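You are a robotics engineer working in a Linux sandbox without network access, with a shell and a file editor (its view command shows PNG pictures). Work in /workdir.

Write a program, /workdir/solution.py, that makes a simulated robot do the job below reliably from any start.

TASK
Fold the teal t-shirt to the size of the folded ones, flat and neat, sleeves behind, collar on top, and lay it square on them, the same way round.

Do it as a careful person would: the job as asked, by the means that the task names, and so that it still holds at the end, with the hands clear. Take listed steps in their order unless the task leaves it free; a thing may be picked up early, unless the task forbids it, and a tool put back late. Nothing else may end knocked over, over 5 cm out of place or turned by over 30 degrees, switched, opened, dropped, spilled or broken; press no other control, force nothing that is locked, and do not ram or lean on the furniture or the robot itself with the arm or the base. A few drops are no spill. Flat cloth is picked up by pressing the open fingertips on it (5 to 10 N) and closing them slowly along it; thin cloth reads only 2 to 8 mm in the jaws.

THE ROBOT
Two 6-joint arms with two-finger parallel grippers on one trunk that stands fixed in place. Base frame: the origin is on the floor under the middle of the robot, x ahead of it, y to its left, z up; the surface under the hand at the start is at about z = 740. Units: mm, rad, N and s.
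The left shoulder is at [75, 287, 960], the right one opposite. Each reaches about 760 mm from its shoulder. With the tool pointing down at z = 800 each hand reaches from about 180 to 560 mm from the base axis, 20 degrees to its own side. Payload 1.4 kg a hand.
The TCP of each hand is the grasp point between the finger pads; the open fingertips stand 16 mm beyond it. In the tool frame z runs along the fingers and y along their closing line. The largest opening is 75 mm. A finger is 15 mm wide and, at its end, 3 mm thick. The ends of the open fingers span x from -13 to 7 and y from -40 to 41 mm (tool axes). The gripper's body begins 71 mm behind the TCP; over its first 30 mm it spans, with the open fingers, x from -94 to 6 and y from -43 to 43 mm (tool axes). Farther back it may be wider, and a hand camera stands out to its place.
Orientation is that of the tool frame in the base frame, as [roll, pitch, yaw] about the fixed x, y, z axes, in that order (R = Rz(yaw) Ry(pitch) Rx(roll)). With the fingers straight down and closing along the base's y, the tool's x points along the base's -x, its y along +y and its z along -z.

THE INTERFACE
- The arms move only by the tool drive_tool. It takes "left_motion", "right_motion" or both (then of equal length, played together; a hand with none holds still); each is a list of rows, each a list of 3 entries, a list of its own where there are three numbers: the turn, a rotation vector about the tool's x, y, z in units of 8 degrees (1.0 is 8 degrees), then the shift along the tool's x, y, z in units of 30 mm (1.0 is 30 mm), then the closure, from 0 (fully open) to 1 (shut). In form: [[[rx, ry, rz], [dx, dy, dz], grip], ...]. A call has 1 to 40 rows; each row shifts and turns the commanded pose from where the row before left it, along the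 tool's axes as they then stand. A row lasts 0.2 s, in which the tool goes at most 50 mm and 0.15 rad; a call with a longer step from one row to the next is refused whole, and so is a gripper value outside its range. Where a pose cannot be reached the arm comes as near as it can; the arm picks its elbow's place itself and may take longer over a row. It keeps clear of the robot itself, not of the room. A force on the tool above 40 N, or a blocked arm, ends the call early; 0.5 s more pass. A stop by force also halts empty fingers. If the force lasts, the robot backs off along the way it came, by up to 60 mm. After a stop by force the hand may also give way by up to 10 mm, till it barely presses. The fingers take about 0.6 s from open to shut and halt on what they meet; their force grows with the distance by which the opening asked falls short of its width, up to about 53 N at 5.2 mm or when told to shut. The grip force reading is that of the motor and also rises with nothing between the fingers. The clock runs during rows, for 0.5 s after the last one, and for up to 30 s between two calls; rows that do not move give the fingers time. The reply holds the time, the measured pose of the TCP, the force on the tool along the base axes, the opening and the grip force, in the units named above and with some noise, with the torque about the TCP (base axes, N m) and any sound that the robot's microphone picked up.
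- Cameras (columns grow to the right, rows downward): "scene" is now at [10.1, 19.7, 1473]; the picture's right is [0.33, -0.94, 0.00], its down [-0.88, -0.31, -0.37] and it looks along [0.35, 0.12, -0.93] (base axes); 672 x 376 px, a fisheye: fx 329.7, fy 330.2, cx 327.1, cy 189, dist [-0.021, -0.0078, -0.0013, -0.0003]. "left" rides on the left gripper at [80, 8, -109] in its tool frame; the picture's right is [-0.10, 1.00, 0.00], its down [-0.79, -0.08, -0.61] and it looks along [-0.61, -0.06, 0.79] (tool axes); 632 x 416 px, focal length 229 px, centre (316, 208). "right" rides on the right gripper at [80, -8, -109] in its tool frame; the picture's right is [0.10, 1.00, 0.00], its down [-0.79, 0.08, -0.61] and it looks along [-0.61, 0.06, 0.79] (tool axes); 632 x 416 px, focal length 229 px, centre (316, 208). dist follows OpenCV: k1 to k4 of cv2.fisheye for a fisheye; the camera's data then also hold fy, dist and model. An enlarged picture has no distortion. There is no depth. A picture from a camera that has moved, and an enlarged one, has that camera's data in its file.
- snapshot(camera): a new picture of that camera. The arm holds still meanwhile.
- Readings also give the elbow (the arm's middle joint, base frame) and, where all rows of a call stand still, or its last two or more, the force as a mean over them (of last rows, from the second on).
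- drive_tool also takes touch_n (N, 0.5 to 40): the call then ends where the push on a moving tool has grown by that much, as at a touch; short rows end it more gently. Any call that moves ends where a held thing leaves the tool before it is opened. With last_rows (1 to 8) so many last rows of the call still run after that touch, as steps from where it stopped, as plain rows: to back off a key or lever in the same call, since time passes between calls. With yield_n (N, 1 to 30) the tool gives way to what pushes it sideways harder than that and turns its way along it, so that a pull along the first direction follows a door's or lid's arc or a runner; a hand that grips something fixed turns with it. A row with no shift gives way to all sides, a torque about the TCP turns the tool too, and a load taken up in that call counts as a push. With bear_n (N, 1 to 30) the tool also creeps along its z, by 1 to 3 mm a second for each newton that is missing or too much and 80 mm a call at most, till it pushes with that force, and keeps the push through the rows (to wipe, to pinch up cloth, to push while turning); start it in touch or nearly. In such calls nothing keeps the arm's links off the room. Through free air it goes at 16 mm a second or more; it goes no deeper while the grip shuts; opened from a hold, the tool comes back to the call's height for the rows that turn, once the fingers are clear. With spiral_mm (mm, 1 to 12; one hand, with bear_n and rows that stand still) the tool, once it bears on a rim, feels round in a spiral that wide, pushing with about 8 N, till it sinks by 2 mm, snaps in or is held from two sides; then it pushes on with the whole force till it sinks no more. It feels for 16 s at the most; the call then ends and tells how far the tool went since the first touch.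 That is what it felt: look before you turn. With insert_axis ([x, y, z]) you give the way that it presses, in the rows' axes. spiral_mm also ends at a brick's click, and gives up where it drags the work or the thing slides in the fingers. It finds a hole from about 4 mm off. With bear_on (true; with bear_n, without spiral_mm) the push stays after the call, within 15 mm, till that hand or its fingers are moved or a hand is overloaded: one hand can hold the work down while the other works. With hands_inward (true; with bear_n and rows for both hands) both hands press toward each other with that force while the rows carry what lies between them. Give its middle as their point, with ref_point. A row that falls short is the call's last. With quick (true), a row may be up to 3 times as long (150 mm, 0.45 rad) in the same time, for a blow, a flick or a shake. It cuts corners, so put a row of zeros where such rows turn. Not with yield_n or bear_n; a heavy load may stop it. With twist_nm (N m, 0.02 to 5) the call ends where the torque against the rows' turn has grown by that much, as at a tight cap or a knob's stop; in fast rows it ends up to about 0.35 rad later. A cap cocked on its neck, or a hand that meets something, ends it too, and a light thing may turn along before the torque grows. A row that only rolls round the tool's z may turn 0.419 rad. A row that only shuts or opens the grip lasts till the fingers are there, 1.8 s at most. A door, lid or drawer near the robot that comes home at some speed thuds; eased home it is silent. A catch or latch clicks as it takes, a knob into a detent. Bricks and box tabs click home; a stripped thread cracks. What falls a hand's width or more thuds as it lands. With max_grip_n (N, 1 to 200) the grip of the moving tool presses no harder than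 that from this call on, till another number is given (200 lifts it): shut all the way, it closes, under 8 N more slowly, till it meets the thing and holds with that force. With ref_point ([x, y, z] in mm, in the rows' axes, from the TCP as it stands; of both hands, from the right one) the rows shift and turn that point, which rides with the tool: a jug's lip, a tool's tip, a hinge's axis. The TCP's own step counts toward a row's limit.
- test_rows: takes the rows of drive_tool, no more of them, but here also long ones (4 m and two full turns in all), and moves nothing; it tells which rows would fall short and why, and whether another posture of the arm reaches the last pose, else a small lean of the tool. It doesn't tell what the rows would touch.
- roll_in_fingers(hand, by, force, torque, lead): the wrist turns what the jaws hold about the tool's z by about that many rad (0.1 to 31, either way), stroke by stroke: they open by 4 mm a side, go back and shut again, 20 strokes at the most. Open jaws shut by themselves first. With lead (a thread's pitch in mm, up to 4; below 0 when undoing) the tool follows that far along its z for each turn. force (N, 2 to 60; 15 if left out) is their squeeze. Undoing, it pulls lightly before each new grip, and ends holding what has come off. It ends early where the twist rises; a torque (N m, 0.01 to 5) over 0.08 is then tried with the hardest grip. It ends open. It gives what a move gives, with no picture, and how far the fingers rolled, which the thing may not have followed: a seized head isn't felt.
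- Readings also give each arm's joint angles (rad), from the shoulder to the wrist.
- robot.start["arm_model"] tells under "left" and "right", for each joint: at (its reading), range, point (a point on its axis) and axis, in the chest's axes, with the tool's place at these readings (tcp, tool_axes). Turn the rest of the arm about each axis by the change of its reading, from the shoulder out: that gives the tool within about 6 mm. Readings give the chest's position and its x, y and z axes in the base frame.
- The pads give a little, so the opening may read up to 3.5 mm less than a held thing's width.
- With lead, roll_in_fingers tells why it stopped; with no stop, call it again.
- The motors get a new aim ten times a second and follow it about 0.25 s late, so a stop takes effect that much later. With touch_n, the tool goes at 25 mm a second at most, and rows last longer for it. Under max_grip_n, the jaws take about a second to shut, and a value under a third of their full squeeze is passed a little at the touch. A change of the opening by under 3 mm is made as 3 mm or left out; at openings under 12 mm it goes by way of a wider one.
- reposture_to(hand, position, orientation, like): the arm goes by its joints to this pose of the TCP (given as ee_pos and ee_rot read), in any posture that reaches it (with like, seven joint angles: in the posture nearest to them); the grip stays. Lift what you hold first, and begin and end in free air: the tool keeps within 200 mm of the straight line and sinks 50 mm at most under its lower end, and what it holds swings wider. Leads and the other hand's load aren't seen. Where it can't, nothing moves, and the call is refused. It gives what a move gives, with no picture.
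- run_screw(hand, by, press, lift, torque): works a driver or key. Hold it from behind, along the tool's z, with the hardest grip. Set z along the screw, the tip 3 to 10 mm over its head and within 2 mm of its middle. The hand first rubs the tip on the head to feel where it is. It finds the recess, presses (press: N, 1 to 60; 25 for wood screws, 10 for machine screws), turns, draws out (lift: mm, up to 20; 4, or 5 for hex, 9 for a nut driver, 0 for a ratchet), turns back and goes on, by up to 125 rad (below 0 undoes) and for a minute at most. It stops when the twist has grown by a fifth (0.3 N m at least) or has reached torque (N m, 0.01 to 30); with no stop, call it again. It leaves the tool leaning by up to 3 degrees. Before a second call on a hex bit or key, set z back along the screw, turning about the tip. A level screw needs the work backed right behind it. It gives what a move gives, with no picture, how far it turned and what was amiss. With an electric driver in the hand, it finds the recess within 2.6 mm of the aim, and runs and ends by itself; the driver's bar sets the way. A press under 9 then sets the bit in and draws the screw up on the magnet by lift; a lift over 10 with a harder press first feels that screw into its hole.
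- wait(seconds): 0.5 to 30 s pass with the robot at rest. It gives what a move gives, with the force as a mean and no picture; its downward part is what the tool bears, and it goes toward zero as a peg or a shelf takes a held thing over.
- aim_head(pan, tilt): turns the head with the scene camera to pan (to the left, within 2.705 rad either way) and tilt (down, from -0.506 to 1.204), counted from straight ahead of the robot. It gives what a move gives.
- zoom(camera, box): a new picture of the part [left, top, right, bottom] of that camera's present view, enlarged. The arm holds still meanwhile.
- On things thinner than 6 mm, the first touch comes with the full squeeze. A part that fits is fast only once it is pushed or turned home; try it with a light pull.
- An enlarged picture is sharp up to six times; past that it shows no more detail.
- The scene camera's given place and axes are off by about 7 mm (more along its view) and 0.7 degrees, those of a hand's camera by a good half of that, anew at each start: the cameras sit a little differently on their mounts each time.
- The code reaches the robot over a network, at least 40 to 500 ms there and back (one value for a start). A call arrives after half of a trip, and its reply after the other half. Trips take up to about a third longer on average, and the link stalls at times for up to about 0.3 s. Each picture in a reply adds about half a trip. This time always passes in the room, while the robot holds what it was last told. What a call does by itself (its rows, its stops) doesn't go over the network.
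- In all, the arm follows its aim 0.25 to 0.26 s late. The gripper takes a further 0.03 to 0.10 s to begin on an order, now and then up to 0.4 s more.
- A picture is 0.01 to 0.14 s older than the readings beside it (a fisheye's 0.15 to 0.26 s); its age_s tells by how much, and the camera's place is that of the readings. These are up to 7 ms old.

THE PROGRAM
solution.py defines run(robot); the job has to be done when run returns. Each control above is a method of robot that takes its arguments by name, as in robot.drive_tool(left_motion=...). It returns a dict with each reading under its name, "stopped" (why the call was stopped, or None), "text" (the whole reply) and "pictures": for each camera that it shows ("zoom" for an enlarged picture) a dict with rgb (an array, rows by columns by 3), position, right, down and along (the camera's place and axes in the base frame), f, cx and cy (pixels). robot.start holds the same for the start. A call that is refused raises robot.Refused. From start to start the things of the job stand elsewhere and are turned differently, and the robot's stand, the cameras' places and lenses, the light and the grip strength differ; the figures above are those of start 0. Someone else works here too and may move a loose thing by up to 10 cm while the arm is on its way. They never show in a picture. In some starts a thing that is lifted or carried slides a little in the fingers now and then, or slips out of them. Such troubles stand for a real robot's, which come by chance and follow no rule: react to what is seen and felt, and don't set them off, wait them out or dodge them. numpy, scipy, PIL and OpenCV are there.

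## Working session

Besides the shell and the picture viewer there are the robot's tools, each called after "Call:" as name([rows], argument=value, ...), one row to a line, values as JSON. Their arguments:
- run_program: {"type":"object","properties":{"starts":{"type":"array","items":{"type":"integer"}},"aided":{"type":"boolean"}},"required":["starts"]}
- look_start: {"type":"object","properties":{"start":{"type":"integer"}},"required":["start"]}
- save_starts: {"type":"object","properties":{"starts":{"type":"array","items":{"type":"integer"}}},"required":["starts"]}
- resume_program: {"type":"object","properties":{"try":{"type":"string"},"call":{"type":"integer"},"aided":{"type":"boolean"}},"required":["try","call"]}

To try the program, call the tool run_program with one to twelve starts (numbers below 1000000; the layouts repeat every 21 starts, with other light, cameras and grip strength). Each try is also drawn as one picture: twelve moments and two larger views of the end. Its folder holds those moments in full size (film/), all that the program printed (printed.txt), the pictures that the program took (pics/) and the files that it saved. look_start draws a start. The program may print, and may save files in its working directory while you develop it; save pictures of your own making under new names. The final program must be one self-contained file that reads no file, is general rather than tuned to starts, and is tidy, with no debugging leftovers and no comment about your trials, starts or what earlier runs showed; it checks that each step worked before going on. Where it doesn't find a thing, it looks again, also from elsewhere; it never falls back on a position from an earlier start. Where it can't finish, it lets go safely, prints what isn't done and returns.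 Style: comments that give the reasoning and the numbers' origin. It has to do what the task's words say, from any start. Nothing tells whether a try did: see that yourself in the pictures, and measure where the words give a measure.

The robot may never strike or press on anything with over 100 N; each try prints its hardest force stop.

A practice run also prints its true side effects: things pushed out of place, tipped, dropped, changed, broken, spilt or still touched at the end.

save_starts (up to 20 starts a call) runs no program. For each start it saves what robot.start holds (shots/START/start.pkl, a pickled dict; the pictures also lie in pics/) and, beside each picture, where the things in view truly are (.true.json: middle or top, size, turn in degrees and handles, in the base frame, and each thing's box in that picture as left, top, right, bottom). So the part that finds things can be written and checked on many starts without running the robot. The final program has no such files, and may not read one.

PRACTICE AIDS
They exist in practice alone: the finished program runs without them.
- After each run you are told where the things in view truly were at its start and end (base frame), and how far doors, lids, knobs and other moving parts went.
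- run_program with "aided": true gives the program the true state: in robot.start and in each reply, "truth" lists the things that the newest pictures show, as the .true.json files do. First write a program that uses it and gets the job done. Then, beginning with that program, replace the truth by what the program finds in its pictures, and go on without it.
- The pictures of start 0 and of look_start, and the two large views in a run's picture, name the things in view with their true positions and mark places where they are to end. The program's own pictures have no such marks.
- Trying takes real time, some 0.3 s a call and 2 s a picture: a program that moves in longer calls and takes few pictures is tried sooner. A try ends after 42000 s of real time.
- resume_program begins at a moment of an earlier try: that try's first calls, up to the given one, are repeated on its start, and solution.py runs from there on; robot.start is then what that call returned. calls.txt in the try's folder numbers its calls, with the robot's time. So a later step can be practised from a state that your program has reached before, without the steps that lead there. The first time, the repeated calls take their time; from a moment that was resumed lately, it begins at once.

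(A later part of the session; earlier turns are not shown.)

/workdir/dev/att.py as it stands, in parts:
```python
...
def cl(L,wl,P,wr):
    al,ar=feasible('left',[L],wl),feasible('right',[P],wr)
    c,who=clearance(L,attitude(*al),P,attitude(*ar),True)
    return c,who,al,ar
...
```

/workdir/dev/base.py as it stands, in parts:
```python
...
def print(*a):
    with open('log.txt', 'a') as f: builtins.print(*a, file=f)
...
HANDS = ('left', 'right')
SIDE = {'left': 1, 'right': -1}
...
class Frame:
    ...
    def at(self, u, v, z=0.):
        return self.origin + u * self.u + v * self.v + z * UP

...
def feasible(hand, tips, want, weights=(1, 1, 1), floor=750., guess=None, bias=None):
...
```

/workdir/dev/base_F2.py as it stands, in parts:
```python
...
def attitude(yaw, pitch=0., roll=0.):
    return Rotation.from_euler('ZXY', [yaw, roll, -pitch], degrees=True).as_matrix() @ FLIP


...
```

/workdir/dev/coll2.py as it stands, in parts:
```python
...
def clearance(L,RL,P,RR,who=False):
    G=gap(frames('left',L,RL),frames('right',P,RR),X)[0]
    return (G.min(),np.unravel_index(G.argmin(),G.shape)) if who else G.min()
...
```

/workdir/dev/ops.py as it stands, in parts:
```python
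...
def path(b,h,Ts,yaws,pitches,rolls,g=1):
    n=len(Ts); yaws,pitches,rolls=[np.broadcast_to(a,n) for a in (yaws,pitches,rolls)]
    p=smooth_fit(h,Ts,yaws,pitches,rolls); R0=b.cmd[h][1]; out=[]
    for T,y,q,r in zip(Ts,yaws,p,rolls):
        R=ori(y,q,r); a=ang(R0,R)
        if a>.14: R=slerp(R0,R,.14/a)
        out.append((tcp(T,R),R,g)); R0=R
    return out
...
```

```bash
cd /workdir; cat dev/att.py | head -30; grep -h -E "^  crease|^roll|  lean" runs/020_*/log.txt runs/022_*/log.txt | cut -c1-80 | paste - - - - | cut -c1-200 | head -30
cat > /tmp/pl.py <<'E'
import sys; sys.path.insert(0,'/workdir/dev')
import os; os.chdir('/tmp')
exec(open('/workdir/dev/base.py').read()); print=builtins.print
for lean in (55,):
  for ang in (-15,0,15):
    print('lean',lean,'ang',ang)
    for y in (-230,-290,-330,-370,-410,-450):
        o=f'{y}: '
        for x in (290,330,380,430,480):
            f=Frame((x,y),ang); dev=[]
            for u,z in ((126,1010),(-88,806)):
                w=np.zeros(3)
                for h in HANDS:
                    want=np.array((ang-SIDE[h]*90,lean,SIDE[h]*35.))
                    d=(feasible(h,[f.at(u,SIDE[h]*70,z)],want,(1,1,.1))-want)*[1,1,SIDE[h]]
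                    w=np.where(abs(d)>abs(w),d,w)
                dev.append(','.join(f'{v:.0f}' for v in w))
            o+=f'{x}[{dev[0]:>10} {dev[1]:>10}] '
        print(o)
E
python3 /tmp/pl.py 2>&1 | grep -v nosolve
```

```text
import sys; sys.path.insert(0,'dev')
from coll2 import *
import itertools
def cl(L,wl,P,wr):
    al,ar=feasible('left',[L],wl),feasible('right',[P],wr)
    c,who=clearance(L,attitude(*al),P,attitude(*ar),True)
    return c,who,al,ar
if __name__=='__main__':
    print('far pinch')
    for wl in [(0,-10,-48),(0,0,-48),(0,10,-48),(0,20,-48),(0,0,-60),(0,15,-60),(-15,0,-48),(15,0,-48),(15,15,-48),(0,25,-35)]:
        o=[]
        for x,y in ((330,-30),(370,-70)):
            for dz,rr in ((0,5),(55,5),(0,15),(55,15)):
                c,who,al,ar=cl(np.array([x+26,y,763.]),wl,np.array([x+172,y,749.+dz]),(0,0,rr)); o.append(f'{c:4.0f}{tuple(map(int,who))}')
        print(wl,al,*o)
    print('lay')
    piles=[(314,-231,2),(314,-300,-18),(320,-310,18),(380,-280,10),(380,-280,-18),(480,-245,18),(480,-245,-13)]
    for wl,wr in [((0,-10,-48),(0,0,0)),((0,-10,-48),(0,0,20)),((0,0,-48),(0,0,20)),((0,10,-48),(0,0,20)),((0,0,-40),(0,0,30)),((0,10,-30),(0,0,30))]:
        print(wl,wr)
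        for v,z in ((130,270),(-45,250),(-100,178),(-30,130),(30,45),(100,35)):
            o=[]
            for x,y,an in piles:
                f=Frame((x,y),an); c,who,al,ar=cl(f.at(-85,v,782+z),np.add(wl,(an,0,0)),f.at(62,v,782+z),np.add(wr,(an,0,0))); o.append(f'{c:4.0f} {al[1]:3.0f},{al[2]:3.0f} {ar[1]:3.0f} |')
            print('  ',f'{v:4d} {z:3d}',*o)
  lean 35 -10	  crease 67.88400146789638 78.88737251847772	  lean 35 -10	roll -1 u -13 433 v -92:83 -96:82 -101:78 -98:82 -96:81
  lean 35 -10	  crease 76.62748679615682 91.74408917598551	  lean 35 -10	roll 1 u -14 433 v -100:94 -83:98 -80:102 -81:105 -79:109
  lean 35 -10	  crease 73.35211444255593 80.85717753861728	  lean 35 -10	roll -1 u -11 416 v -94:93 -94:83 -94:82 -92:87 -91:86
  lean 35 0	  crease 77.4403675258444 88.31001594516496	  lean 35 -10	roll -1 u -18 423 v -91:93 -93:91 -94:93 -92:98 -93:99
  lean 35 -10	  crease 80.15849560409745 75.84283587247094	  lean 35 -10	roll -1 u -6 447 v -86:105 -88:102 -90:96 -92:87 -92:84
  lean 35 0	  crease 82.65822855467671 87.74653321589106	  lean 35 -10	roll 1 u -11 436 v -106:103 -91:106 -96:106 -98:102 -93:101
  lean 35 0	  crease 79.4392711328763 84.86477908812942	  lean 35 -10	roll 1 u -13 429 v -93:97 -86:99 -85:98 -85:96 -89:95
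  lean 35 -10	  crease 78.51468180400258 84.04604451638585	  lean 35 -10	roll -1 u -13 430 v -77:109 -87:102 -96:91 -102:85 -103:72
  lean 35 0	  crease 70.99752845736388 75.45254781590943	  lean 35 -10	roll -1 u -16 436 v -93:111 -96:106 -96:98 -93:93 -89:90
  lean 35 -10	  crease 64.38686310655176 82.18919236368237	  lean 35 -10	roll -1 u -11 434 v -85:89 -89:81 -91:86 -89:92 -89:97
  lean 35 0	  crease 69.40444602234535 69.87762780277306	  lean 35 -10	roll 1 u -4 431 v -85:97 -81:99 -83:99 -84:96 -80:92
  lean 35 0	  crease 75.24255873563897 85.25202915373455	  lean 35 -10	roll -1 u -14 420 v -89:98 -89:88 -92:84 -92:87 -90:79
  lean 35 -10	  crease 71.96782296506193 64.4703639110687	  lean 35 0	  crease 75.51786264637825 74.25467203045604
  lean 35 -10	roll 1 u -13 439 v -108:99 -84:103 -83:104 -79:103 -74:101	  lean 35 -10	  crease 72.78454363232372 83.94243711119411
  lean 35 -10	roll -1 u -9 419 v -91:72 -89:75 -94:73 -97:76 -97:69	  lean 35 0	  crease 70.86813118166245 72.12566490887619
  lean 35 -10	roll 1 u -6 430 v -69:97 -76:97 -80:97 -83:93 -80:87	  lean 35 -10	  crease 66.5017013951515 86.54186231934774
  lean 35 -10	roll -1 u -2 442 v -94:81 -95:78 -96:82 -95:87 -92:87	  lean 35 0	  crease 71.1256416280806 74.47263713824152
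  lean 35 -10	roll 1 u -19 430 v -88:99 -84:102 -68:102 -66:100 -64:99	  lean 35 -10	  crease 70.0 67.0
  lean 35 -10	roll 1 u -13 433 v -83:103 -70:102 -65:103 -69:101 -55:101	  lean 28 0	  crease 71.30357785172295 66.6894931609137
  lean 35 -10	roll 1 u -5 439 v -84:109 -85:105 -89:98 -86:89 -83:84	  lean 35 0	  crease 74.45836211133951 78.49365722526068
  lean 35 -10	roll -1 u -10 424 v -104:76 -106:73 -106:75 -106:77 -104:76	  lean 35 -10	  crease 71.53554852844002 69.8755211716217
  lean 35 -10	roll 1 u -18 430 v -96:87 -76:92 -69:95 -64:98 -53:100	  lean 35 -10	  crease 70.20953320429648 74.99621047542419
  lean 35 -10	roll -1 u -22 413 v -100:67 -98:70 -96:70 -94:76 -88:77	  lean 35 -10	  crease 76.70913884485743 60.59901870204739
  lean 35 -10	roll -1 u 14 449 v -92:54 -90:79 -91:70 -95:65 -94:55		
lean 55 ang -15
-230: 290[  -1,-1,-0     86,9,8] 330[    -0,0,0   9,-9,-43] 380[     0,0,3   0,-2,-16] 430[    1,0,16     -0,0,0] 480[   2,-1,32     -0,0,0] 
-290: 290[  -7,-5,-4  86,-25,10] 330[   -4,-3,4   86,86,86] 380[  -2,-1,17  -6,-9,-25] 430[   1,-0,33   -6,-5,-6] 480[-23,-35,59   -2,-2,-1] 
-330: 290[ -10,-7,-7  86,-33,10] 330[  -8,-5,15 -86,-86,-86] 380[  -5,-3,30 -9,-11,-38] 430[-31,-38,59 -10,-8,-13] 480[-14,-23,59   -6,-5,-4] 
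-370: 290[ -14,-9,20  86,-38,10] 330[ -11,-7,31  86,-23,12] 380[-35,-37,59 -10,-11,-53] 430[-18,-23,59 -12,-10,-24] 480[-10,-18,59  -10,-7,-9] 
-410: 290[-16,-11,41  86,-41,10] 330[-35,-32,59  86,-34,10] 380[-21,-21,59   86,86,86] 430[-13,-17,59 -13,-11,-40] 480[ -8,-14,59 -13,-9,-15] 
-450: 290[-30,-24,59  86,-38,12] 330[-23,-19,59  86,-39,11] 380[-16,-15,59  86,-42,12] 430[-11,-13,59 -13,-11,-54] 480[ -8,-12,59 -16,-11,-24] 
lean 55 ang 0
-230: 290[  -6,-4,-3  86,-9,-54] 330[  -5,-3,-1  78,-18,31] 380[  -3,-2,-0 -10,-10,-24] 430[  -2,-1,-0  -9,-7,-12] 480[   -1,1,12   -7,-5,-5] 
-290: 290[-12,-8,-11 86,-37,-54] 330[ -11,-7,-5  86,-27,21] 380[  -9,-5,-1 -9,-10,-60] 430[  -7,-4,12 -13,-11,-35] 480[  -6,-3,30 -13,-9,-16] 
-330: 290[-15,-11,-20  -26,86,86] 330[-14,-9,-10 86,-30,-18] 380[ -12,-7,10  76,-43,29] 430[ -10,-6,26 -11,-11,-58] 480[-43,-39,59 -15,-11,-33] 
-370: 290[-19,-13,-19 -10,-23,-76] 330[-17,-11,-17 86,-35,-18] 380[ -16,-9,26  82,-50,22] 430[ -13,-8,54  61,-52,39] 480[-28,-22,59 -15,-12,-50] 
-410: 290[-23,-15,19   67,86,86] 330[-21,-13,30 86,-41,-18] 380[-19,-11,61  85,-53,16] 430[-32,-21,59  74,-65,33] 480[-23,-15,59 -19,-14,-48] 
-450: 290[-26,-16,42 86,-40,-60] 330[-52,-33,59 86,-43,-18] 380[-35,-19,59  86,-55,10] 430[-27,-14,59  80,-72,27] 480[  70,79,51 -11,-11,53] 
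lean 55 ang 15
-230: 290[ -12,-8,-9 74,-22,-54] 330[ -12,-7,-5 57,-23,-46] 380[ -11,-6,-2     8,3,40] 430[  -10,-6,0 -11,-10,-58] 480[   -9,-5,4 -15,-11,-40] 
-290: 290[-18,-12,-20 81,-28,-54] 330[-17,-11,-18 70,-37,-46] 380[-16,-10,-7  44,-35,37] 430[  -15,-9,2   -4,-4,44] 480[ -14,-8,11   -6,-6,49] 
-330: 290[-22,-15,-20 82,-30,-54] 330[-21,-13,-17 74,-41,-46] 380[-19,-12,-13  58,-49,31] 430[  -4,-4,55   -7,-8,46] 480[  -5,-5,52  -9,-10,50] 
-370: 290[-26,-17,-19 81,-31,-60] 330[-24,-15,-17 76,-43,-46] 380[-23,-14,-12  65,-57,25] 430[-13,-13,55  -2,-21,47] 480[ -63,54,55 -13,-14,52] 
-410: 290[-17,-12,55 78,-33,-65] 330[86,-86,-86 76,-44,-47] 380[-26,-15,27  68,-60,18] 430[-21,-11,48  40,-64,45] 480[-45,-22,59 -17,-17,54] 
-450: 290[-33,-21,23 74,-37,-18] 330[ -42,10,58 75,-45,-50] 380[ -61,37,57 86,-66,-86] 430[ -62,40,59  59,-85,40] 480[  61,86,54 -79,-40,55] 
```

```bash
cd /workdir; cat > /tmp/pl.py <<'E'
import sys; sys.path.insert(0,'/workdir/dev')
import os; os.chdir('/tmp')
exec(open('/workdir/dev/base.py').read()); print=builtins.print
lean=int(sys.argv[1])
fm=lambda w:','.join(f'{v:.0f}' for v in w)
for h in HANDS:
  for ang in (-15,0,15):
    print(h,'lean',lean,'ang',ang)
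    for y in (-230,-290,-350,-410):
        o=f'{y}: '
        for x in (290,330,380,430,480):
            f=Frame((x,y),ang); dev=[]
            for u,z,tilt in ((126,1010,20),(-88,806,20)):
                want=np.array((ang-90,SIDE[h]*lean,tilt))
                dev.append(fm(feasible(h,[f.at(u,SIDE[h]*70,z)],want,(1,1,.1))-want))
            o+=f'{x}[{dev[0]:>10} {dev[1]:>10}] '
        print(o)
print('pinch right')
for y in (-60,-20,20):
  for ang in (0,10,20):
    o=f'{y} {ang}: '
    for x in (400,450):
        f=Frame((x,y),ang)
        for z,l,t in ((747,22,0),(800,22,0),(850,45,10),(1010,55,20)):
            want=np.array((ang-90,-l,t)); o+=f"{fm(feasible('right',[f.at(0,-65,z)],want,(1,1,1 if z<810 else .1))-want):>12}"
        o+=' |'
    print(o)
E
python3 /tmp/pl.py 55 2>&1 | grep -v nosolve
```

```text
left lean 55 ang -15
-230: 290[    -0,0,0    -1,0,-2] 330[     0,0,6     -0,0,0] 380[    1,1,17     -0,0,0] 430[    2,0,30     -0,0,0] 480[   3,-1,47     -0,0,0] 
-290: 290[    1,1,10    -1,0,-2] 330[    1,1,19     -0,0,0] 380[    1,1,31     -0,0,0] 430[   2,-0,48     -0,0,0] 480[-23,-35,74     -0,0,0] 
-350: 290[    1,2,27    -1,0,-2] 330[    1,1,37     -0,0,0] 380[    1,0,56     -0,0,0] 430[-22,-28,74     -0,0,0] 480[  86,77,64     -0,0,0] 
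-410: 290[   -1,2,56    -1,0,-2] 330[-35,-32,74     -0,0,0] 380[-21,-22,74     -0,0,0] 430[-13,-17,74     -0,0,0] 480[ -8,-14,74      0,0,7] 
left lean 55 ang 0
-230: 290[     0,0,0  -4,-4,-40] 330[     0,0,0   -1,-0,-9] 380[     0,0,0      0,0,0] 430[    1,1,12      0,0,0] 480[    1,1,27      0,0,0] 
-290: 290[     0,0,0  -4,-4,-40] 330[     0,0,0   -1,-0,-9] 380[    0,1,12      0,0,0] 430[    1,2,27      0,0,0] 480[    1,2,45      0,0,0] 
-350: 290[     0,1,8  -4,-4,-40] 330[    0,2,17   -1,-0,-9] 380[   -0,3,31      0,0,0] 430[   -1,3,51      0,0,0] 480[-33,-28,74      0,0,0] 
-410: 290[   -1,4,31  -4,-4,-40] 330[   -2,4,43   -1,-0,-9] 380[   -7,6,76      0,0,0] 430[  75,86,65      0,0,0] 480[-23,-15,74      0,1,4] 
left lean 55 ang 15
-230: 290[     0,0,0 -23,-10,-40] 330[     0,0,0 -10,-4,-31] 380[     0,0,0   -0,-0,-3] 430[     0,0,0      0,0,0] 480[     0,1,8      0,0,0] 
-290: 290[     0,0,0 -23,-10,-40] 330[     0,0,0 -10,-4,-31] 380[     0,0,0   -0,-0,-3] 430[     0,1,8      0,0,0] 480[   -0,3,24      0,0,0] 
-350: 290[     0,0,0 -23,-10,-40] 330[    -0,0,0 -10,-4,-31] 380[   -0,3,13   -0,-0,-3] 430[   -1,4,28      0,0,0] 480[   -3,6,49      0,0,0] 
-410: 290[   -1,4,13 -34,13,-50] 330[   -2,6,23 -10,-3,-32] 380[   -3,7,38   -0,-0,-3] 430[   -7,9,61     -0,2,2] 480[  63,86,65    -2,7,11] 
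right lean 55 ang -15
-230: 290[    -0,0,0   36,8,-27] 330[    -0,0,0   18,2,-20] 380[    -0,0,0     0,-0,0] 430[    -0,0,0     -0,0,0] 480[    -0,0,0     -0,0,0] 
-290: 290[    -1,0,3   36,8,-27] 330[    -0,0,1   18,2,-20] 380[    -0,0,1     0,-0,0] 430[    -0,0,2     -0,0,0] 480[   -2,1,10     -0,0,0] 
-350: 290[   -3,3,13   36,8,-27] 330[   -2,2,11   18,2,-20] 380[   -2,1,11     0,-0,0] 430[   -3,1,13     -0,0,0] 480[   -4,2,21     -0,0,0] 
-410: 290[   -6,5,21   36,8,-27] 330[   -5,4,20   18,2,-20] 380[   -4,3,20     0,-0,0] 430[   -5,4,25     -0,0,0] 480[   -6,4,33     -0,0,0] 
right lean 55 ang 0
-230: 290[    -0,0,3   15,4,-26] 330[    -1,0,3    1,-0,-9] 380[    -1,1,5      0,0,0] 430[   -2,1,10      0,0,0] 480[   -4,2,20      0,0,0] 
-290: 290[   -3,3,13   15,4,-26] 330[   -3,2,13    1,-0,-9] 380[   -3,2,15      0,0,0] 430[   -4,3,19      0,0,0] 480[   -6,4,29      0,0,0] 
-350: 290[   -6,6,22   15,4,-26] 330[   -6,5,22    1,-0,-9] 380[   -5,4,23      0,0,0] 430[   -7,5,29      0,0,0] 480[   -8,6,38      0,0,0] 
-410: 290[   -9,9,28   14,9,-24] 330[   -8,8,29    0,4,-11] 380[   -8,7,31     -1,2,3] 430[   -9,7,39     -2,3,5] 480[   -9,8,47     -3,4,8] 
right lean 55 ang 15
-230: 290[   -3,3,13    1,-1,-8] 330[   -3,3,15      0,0,0] 380[   -4,3,19      0,0,0] 430[   -6,4,26      0,0,0] 480[   -7,5,37      0,0,0] 
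-290: 290[   -6,6,22    1,-1,-8] 330[   -6,6,23      0,0,0] 380[   -6,5,26      0,0,0] 430[   -8,6,33     -0,1,1] 480[   -9,7,43     -2,3,6] 
-350: 290[  -9,10,28     1,1,-9] 330[   -9,9,29     -1,3,1] 380[   -9,8,32     -3,5,4] 430[  -10,9,41     -4,6,8] 480[  -10,9,52    -5,7,12] 
-410: 290[ -13,13,33  -2,12,-12] 330[ -12,12,35    -5,11,4] 380[ -12,11,40    -7,11,8] 430[ -12,11,49   -8,12,13] 480[   -7,7,70   -9,12,18] 
pinch right
-60 0:        0,0,0       0,0,0       0,0,0       0,0,0 |       0,0,0       0,0,0       0,0,0       0,0,0 |
-60 10:        0,0,0       0,0,0       0,0,0       0,0,0 |       0,0,0       0,0,0       0,0,0       0,0,0 |
-60 20:        0,0,0       0,0,0       0,0,0       0,0,0 |       0,0,0       0,0,0       0,0,0      -0,0,1 |
-20 0:        0,0,0       0,0,0       0,0,0       0,0,0 |       0,0,0       0,0,0       0,0,0       0,0,0 |
-20 10:        0,0,0       0,0,0       0,0,0       0,0,0 |       0,0,0       0,0,0       0,0,0       0,0,0 |
-20 20:        0,0,0       0,0,0       0,0,0       0,0,0 |       0,0,0       0,0,0       0,0,0       0,0,0 |
20 0:      1,-0,-0     1,-0,-0       0,0,0       0,0,0 |       0,0,0       0,0,0       0,0,0       0,0,0 |
20 10:        0,0,0       0,0,0       0,0,0       0,0,0 |       0,0,0       0,0,0       0,0,0       0,0,0 |
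20 20:        0,0,0       0,0,0       0,0,0       0,0,0 |       0,0,0       0,0,0       0,0,0       0,0,0 |
```

```bash
cd /workdir; cat > /tmp/pl2.py <<'E'
import sys; sys.path.insert(0,'/workdir/dev')
from att import *
print=builtins.print if 'builtins' in dir() else print
print('pinch')
for wl,wr in [((-90,22,0),(90,22,0)),((-90,22,0),(-90,-22,0)),((-90,29,0),(-90,-15,0)),((-90,25,0),(-90,-15,0)),((-90,33,0),(-90,-15,0))]:
    o=[]
    for y in (-30,20):
        for half in (55,65):
            c,who,al,ar=cl(np.array([415,y+half,747.]),wl,np.array([415,y-half,747.]),wr); o.append(f'{c:4.0f}{tuple(map(int,who))}')
    print(wl,wr,*o)
print('lay')
for lean in (30,45,55,65):
  for x,y,an in [(345,-300,0),(345,-300,-6),(345,-300,6),(480,-215,5),(480,-215,-5)]:
    f=Frame((x,y),an); o=[]
    for u,z,t in ((126,1010,35),(20,900,25),(-88,806,10)):
        L,P=f.at(u,62,z),f.at(u,-62,z)
        al,ar=feasible('left',[L],(an-90,lean,t),(1,1,.1)),feasible('right',[P],(an-90,-lean,t),(1,1,.1))
        c,who=clearance(L,attitude(*al),P,attitude(*ar),True); o.append(f'{c:4.0f} {al.round()} {ar.round()} |')
    print(lean,x,y,an,*o)
print('side folds')
for side in (-1,1):
  own,cross=HANDS[::side]
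  for wc,wo in [((0,-10,35),(0,0,0)),((-5,5,38),(0,0,0)),((-5,5,38),(0,0,-10))]:
    o=[]
    for (xc,yc,zc),(xo,yo,zo) in [((230,110,760),(530,220,744)),((230,-30,780),(530,-110,780)),((255,85,760),(590,85,746)),((255,240,815),(590,240,815)),((255,70,900),(590,70,900)),((255,-40,795),(590,-40,795)),((255,-90,785),(590,-90,785)),((290,-90,785),(625,-90,785))]:
        P={cross:np.array([xc,side*yc,zc],float),own:np.array([xo,side*yo,zo],float)}
        W={cross:np.multiply(wc,(side,1,side)),own:np.multiply(wo,(side,1,side))}
        c,who,al,ar=cl(P['left'],W['left'],P['right'],W['right']); o.append(f'{c:4.0f}')
    print(side,wc,wo,*o)
E
python3 /tmp/pl2.py 2>&1 | grep -v nosolve
```

```text
pinch
(-90, 22, 0) (90, 22, 0)    4(22, 22)   -6(22, 22)    4(22, 22)   -6(22, 22)
(-90, 22, 0) (-90, -22, 0)   31(22, 17)   46(22, 17)   32(22, 17)   46(22, 17)
(-90, 29, 0) (-90, -15, 0)   21(22, 17)   38(22, 17)   23(22, 17)   39(22, 17)
(-90, 25, 0) (-90, -15, 0)   19(22, 17)   32(22, 17)   20(22, 17)   33(22, 17)
(-90, 33, 0) (-90, -15, 0)   27(22, 17)   43(22, 19)   29(22, 17)   45(22, 19)
lay
30 345 -300 0   79 [-91.  32.  54.] [-90. -30.  35.] |   73 [-90.  30.  25.] [-90. -30.  25.] |   73 [-90.  30.  10.] [-90. -30.  10.] |
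30 345 -300 -6   80 [-97.  32.  56.] [-96. -30.  35.] |   73 [-96.  30.  25.] [-96. -30.  25.] |   74 [-96.  30.  10.] [-95. -30.   6.] |
30 345 -300 6   79 [-85.  32.  53.] [-84. -30.  35.] |   73 [-84.  30.  25.] [-84. -30.  25.] |   71 [-84.  30.  10.] [-84. -30.  10.] |
30 480 -215 5   80 [-86.  32.  57.] [-85. -30.  35.] |   73 [-85.  30.  25.] [-85. -30.  25.] |   73 [-85.  30.  10.] [-85. -30.  10.] |
30 480 -215 -5   82 [-96.  32.  62.] [-95. -30.  35.] |   73 [-95.  30.  27.] [-95. -30.  25.] |   73 [-95.  30.  10.] [-95. -30.  10.] |
45 345 -300 0  145 [-90.  46.  40.] [-90. -45.  35.] |  144 [-90.  45.  25.] [-90. -45.  25.] |  144 [-90.  45.  10.] [-90. -45.  10.] |
45 345 -300 -6  144 [-96.  46.  44.] [-96. -45.  35.] |  144 [-96.  45.  25.] [-96. -45.  25.] |  145 [-96.  45.  10.] [-94. -45.   7.] |
45 345 -300 6  137 [-84.  45.  36.] [-84. -45.  35.] |  144 [-84.  45.  25.] [-84. -45.  25.] |  144 [-84.  45.  10.] [-84. -45.  10.] |
45 480 -215 5  142 [-85.  46.  47.] [-86. -44.  42.] |  144 [-85.  45.  25.] [-85. -45.  25.] |  144 [-85.  45.  10.] [-85. -45.  10.] |
45 480 -215 -5  144 [-95.  46.  55.] [-95. -45.  35.] |  144 [-95.  45.  25.] [-95. -45.  25.] |  144 [-95.  45.  10.] [-95. -45.  10.] |
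55 345 -300 0  152 [-90.  55.  35.] [-91. -54.  40.] |  152 [-90.  55.  25.] [-90. -55.  25.] |  152 [-90.  55.  10.] [-90. -55.  10.] |
55 345 -300 -6  152 [-96.  55.  37.] [-96. -55.  35.] |  152 [-96.  55.  25.] [-96. -55.  25.] |  152 [-96.  55.  10.] [-96. -55.  10.] |
55 345 -300 6  151 [-84.  55.  35.] [-87. -52.  44.] |  152 [-84.  55.  25.] [-84. -55.  25.] |  152 [-84.  55.   9.] [-84. -55.  10.] |
55 480 -215 5  151 [-85.  55.  40.] [-88. -53.  48.] |  152 [-85.  55.  25.] [-85. -55.  25.] |  152 [-85.  55.  10.] [-85. -55.  10.] |
55 480 -215 -5  153 [-94.  55.  52.] [-95. -55.  36.] |  152 [-95.  55.  25.] [-95. -55.  25.] |  152 [-95.  55.  10.] [-95. -55.  10.] |
65 345 -300 0  155 [-90.  65.  35.] [-95. -60.  47.] |  156 [-90.  65.  25.] [-92. -62.  29.] |  156 [-90.  65.  10.] [-90. -65.  10.] |
65 345 -300 -6  156 [-96.  65.  35.] [-99. -62.  43.] |  156 [-96.  65.  25.] [-96. -65.  25.] |  156 [-96.  65.  10.] [-96. -65.   8.] |
65 345 -300 6  155 [-84.  65.  35.] [-91. -59.  50.] |  156 [-84.  65.  25.] [-88. -60.  32.] |  156 [-85.  65.   6.] [-84. -65.  10.] |
65 480 -215 5  155 [-85.  65.  35.] [-90. -62.  54.] |  156 [-85.  65.  25.] [-86. -64.  28.] |  156 [-85.  65.  10.] [-85. -65.  10.] |
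65 480 -215 -5  156 [-94.  65.  49.] [-97. -64.  41.] |  156 [-95.  65.  25.] [-95. -65.  25.] |  156 [-95.  65.  10.] [-95. -65.  10.] |
side folds
-1 (0, -10, 35) (0, 0, 0)   96   27   64   33   77   76   77   68
-1 (-5, 5, 38) (0, 0, 0)   83   42   69   41   92  104   92   96
-1 (-5, 5, 38) (0, 0, -10)  100   42   77   53  101  114  100  100
1 (0, -10, 35) (0, 0, 0)  101   25   63   60   77   81   77   68
1 (-5, 5, 38) (0, 0, 0)  105   42   69   81  117  104   92   96
1 (-5, 5, 38) (0, 0, -10)  127   38   78   93  127  114  100  100
```

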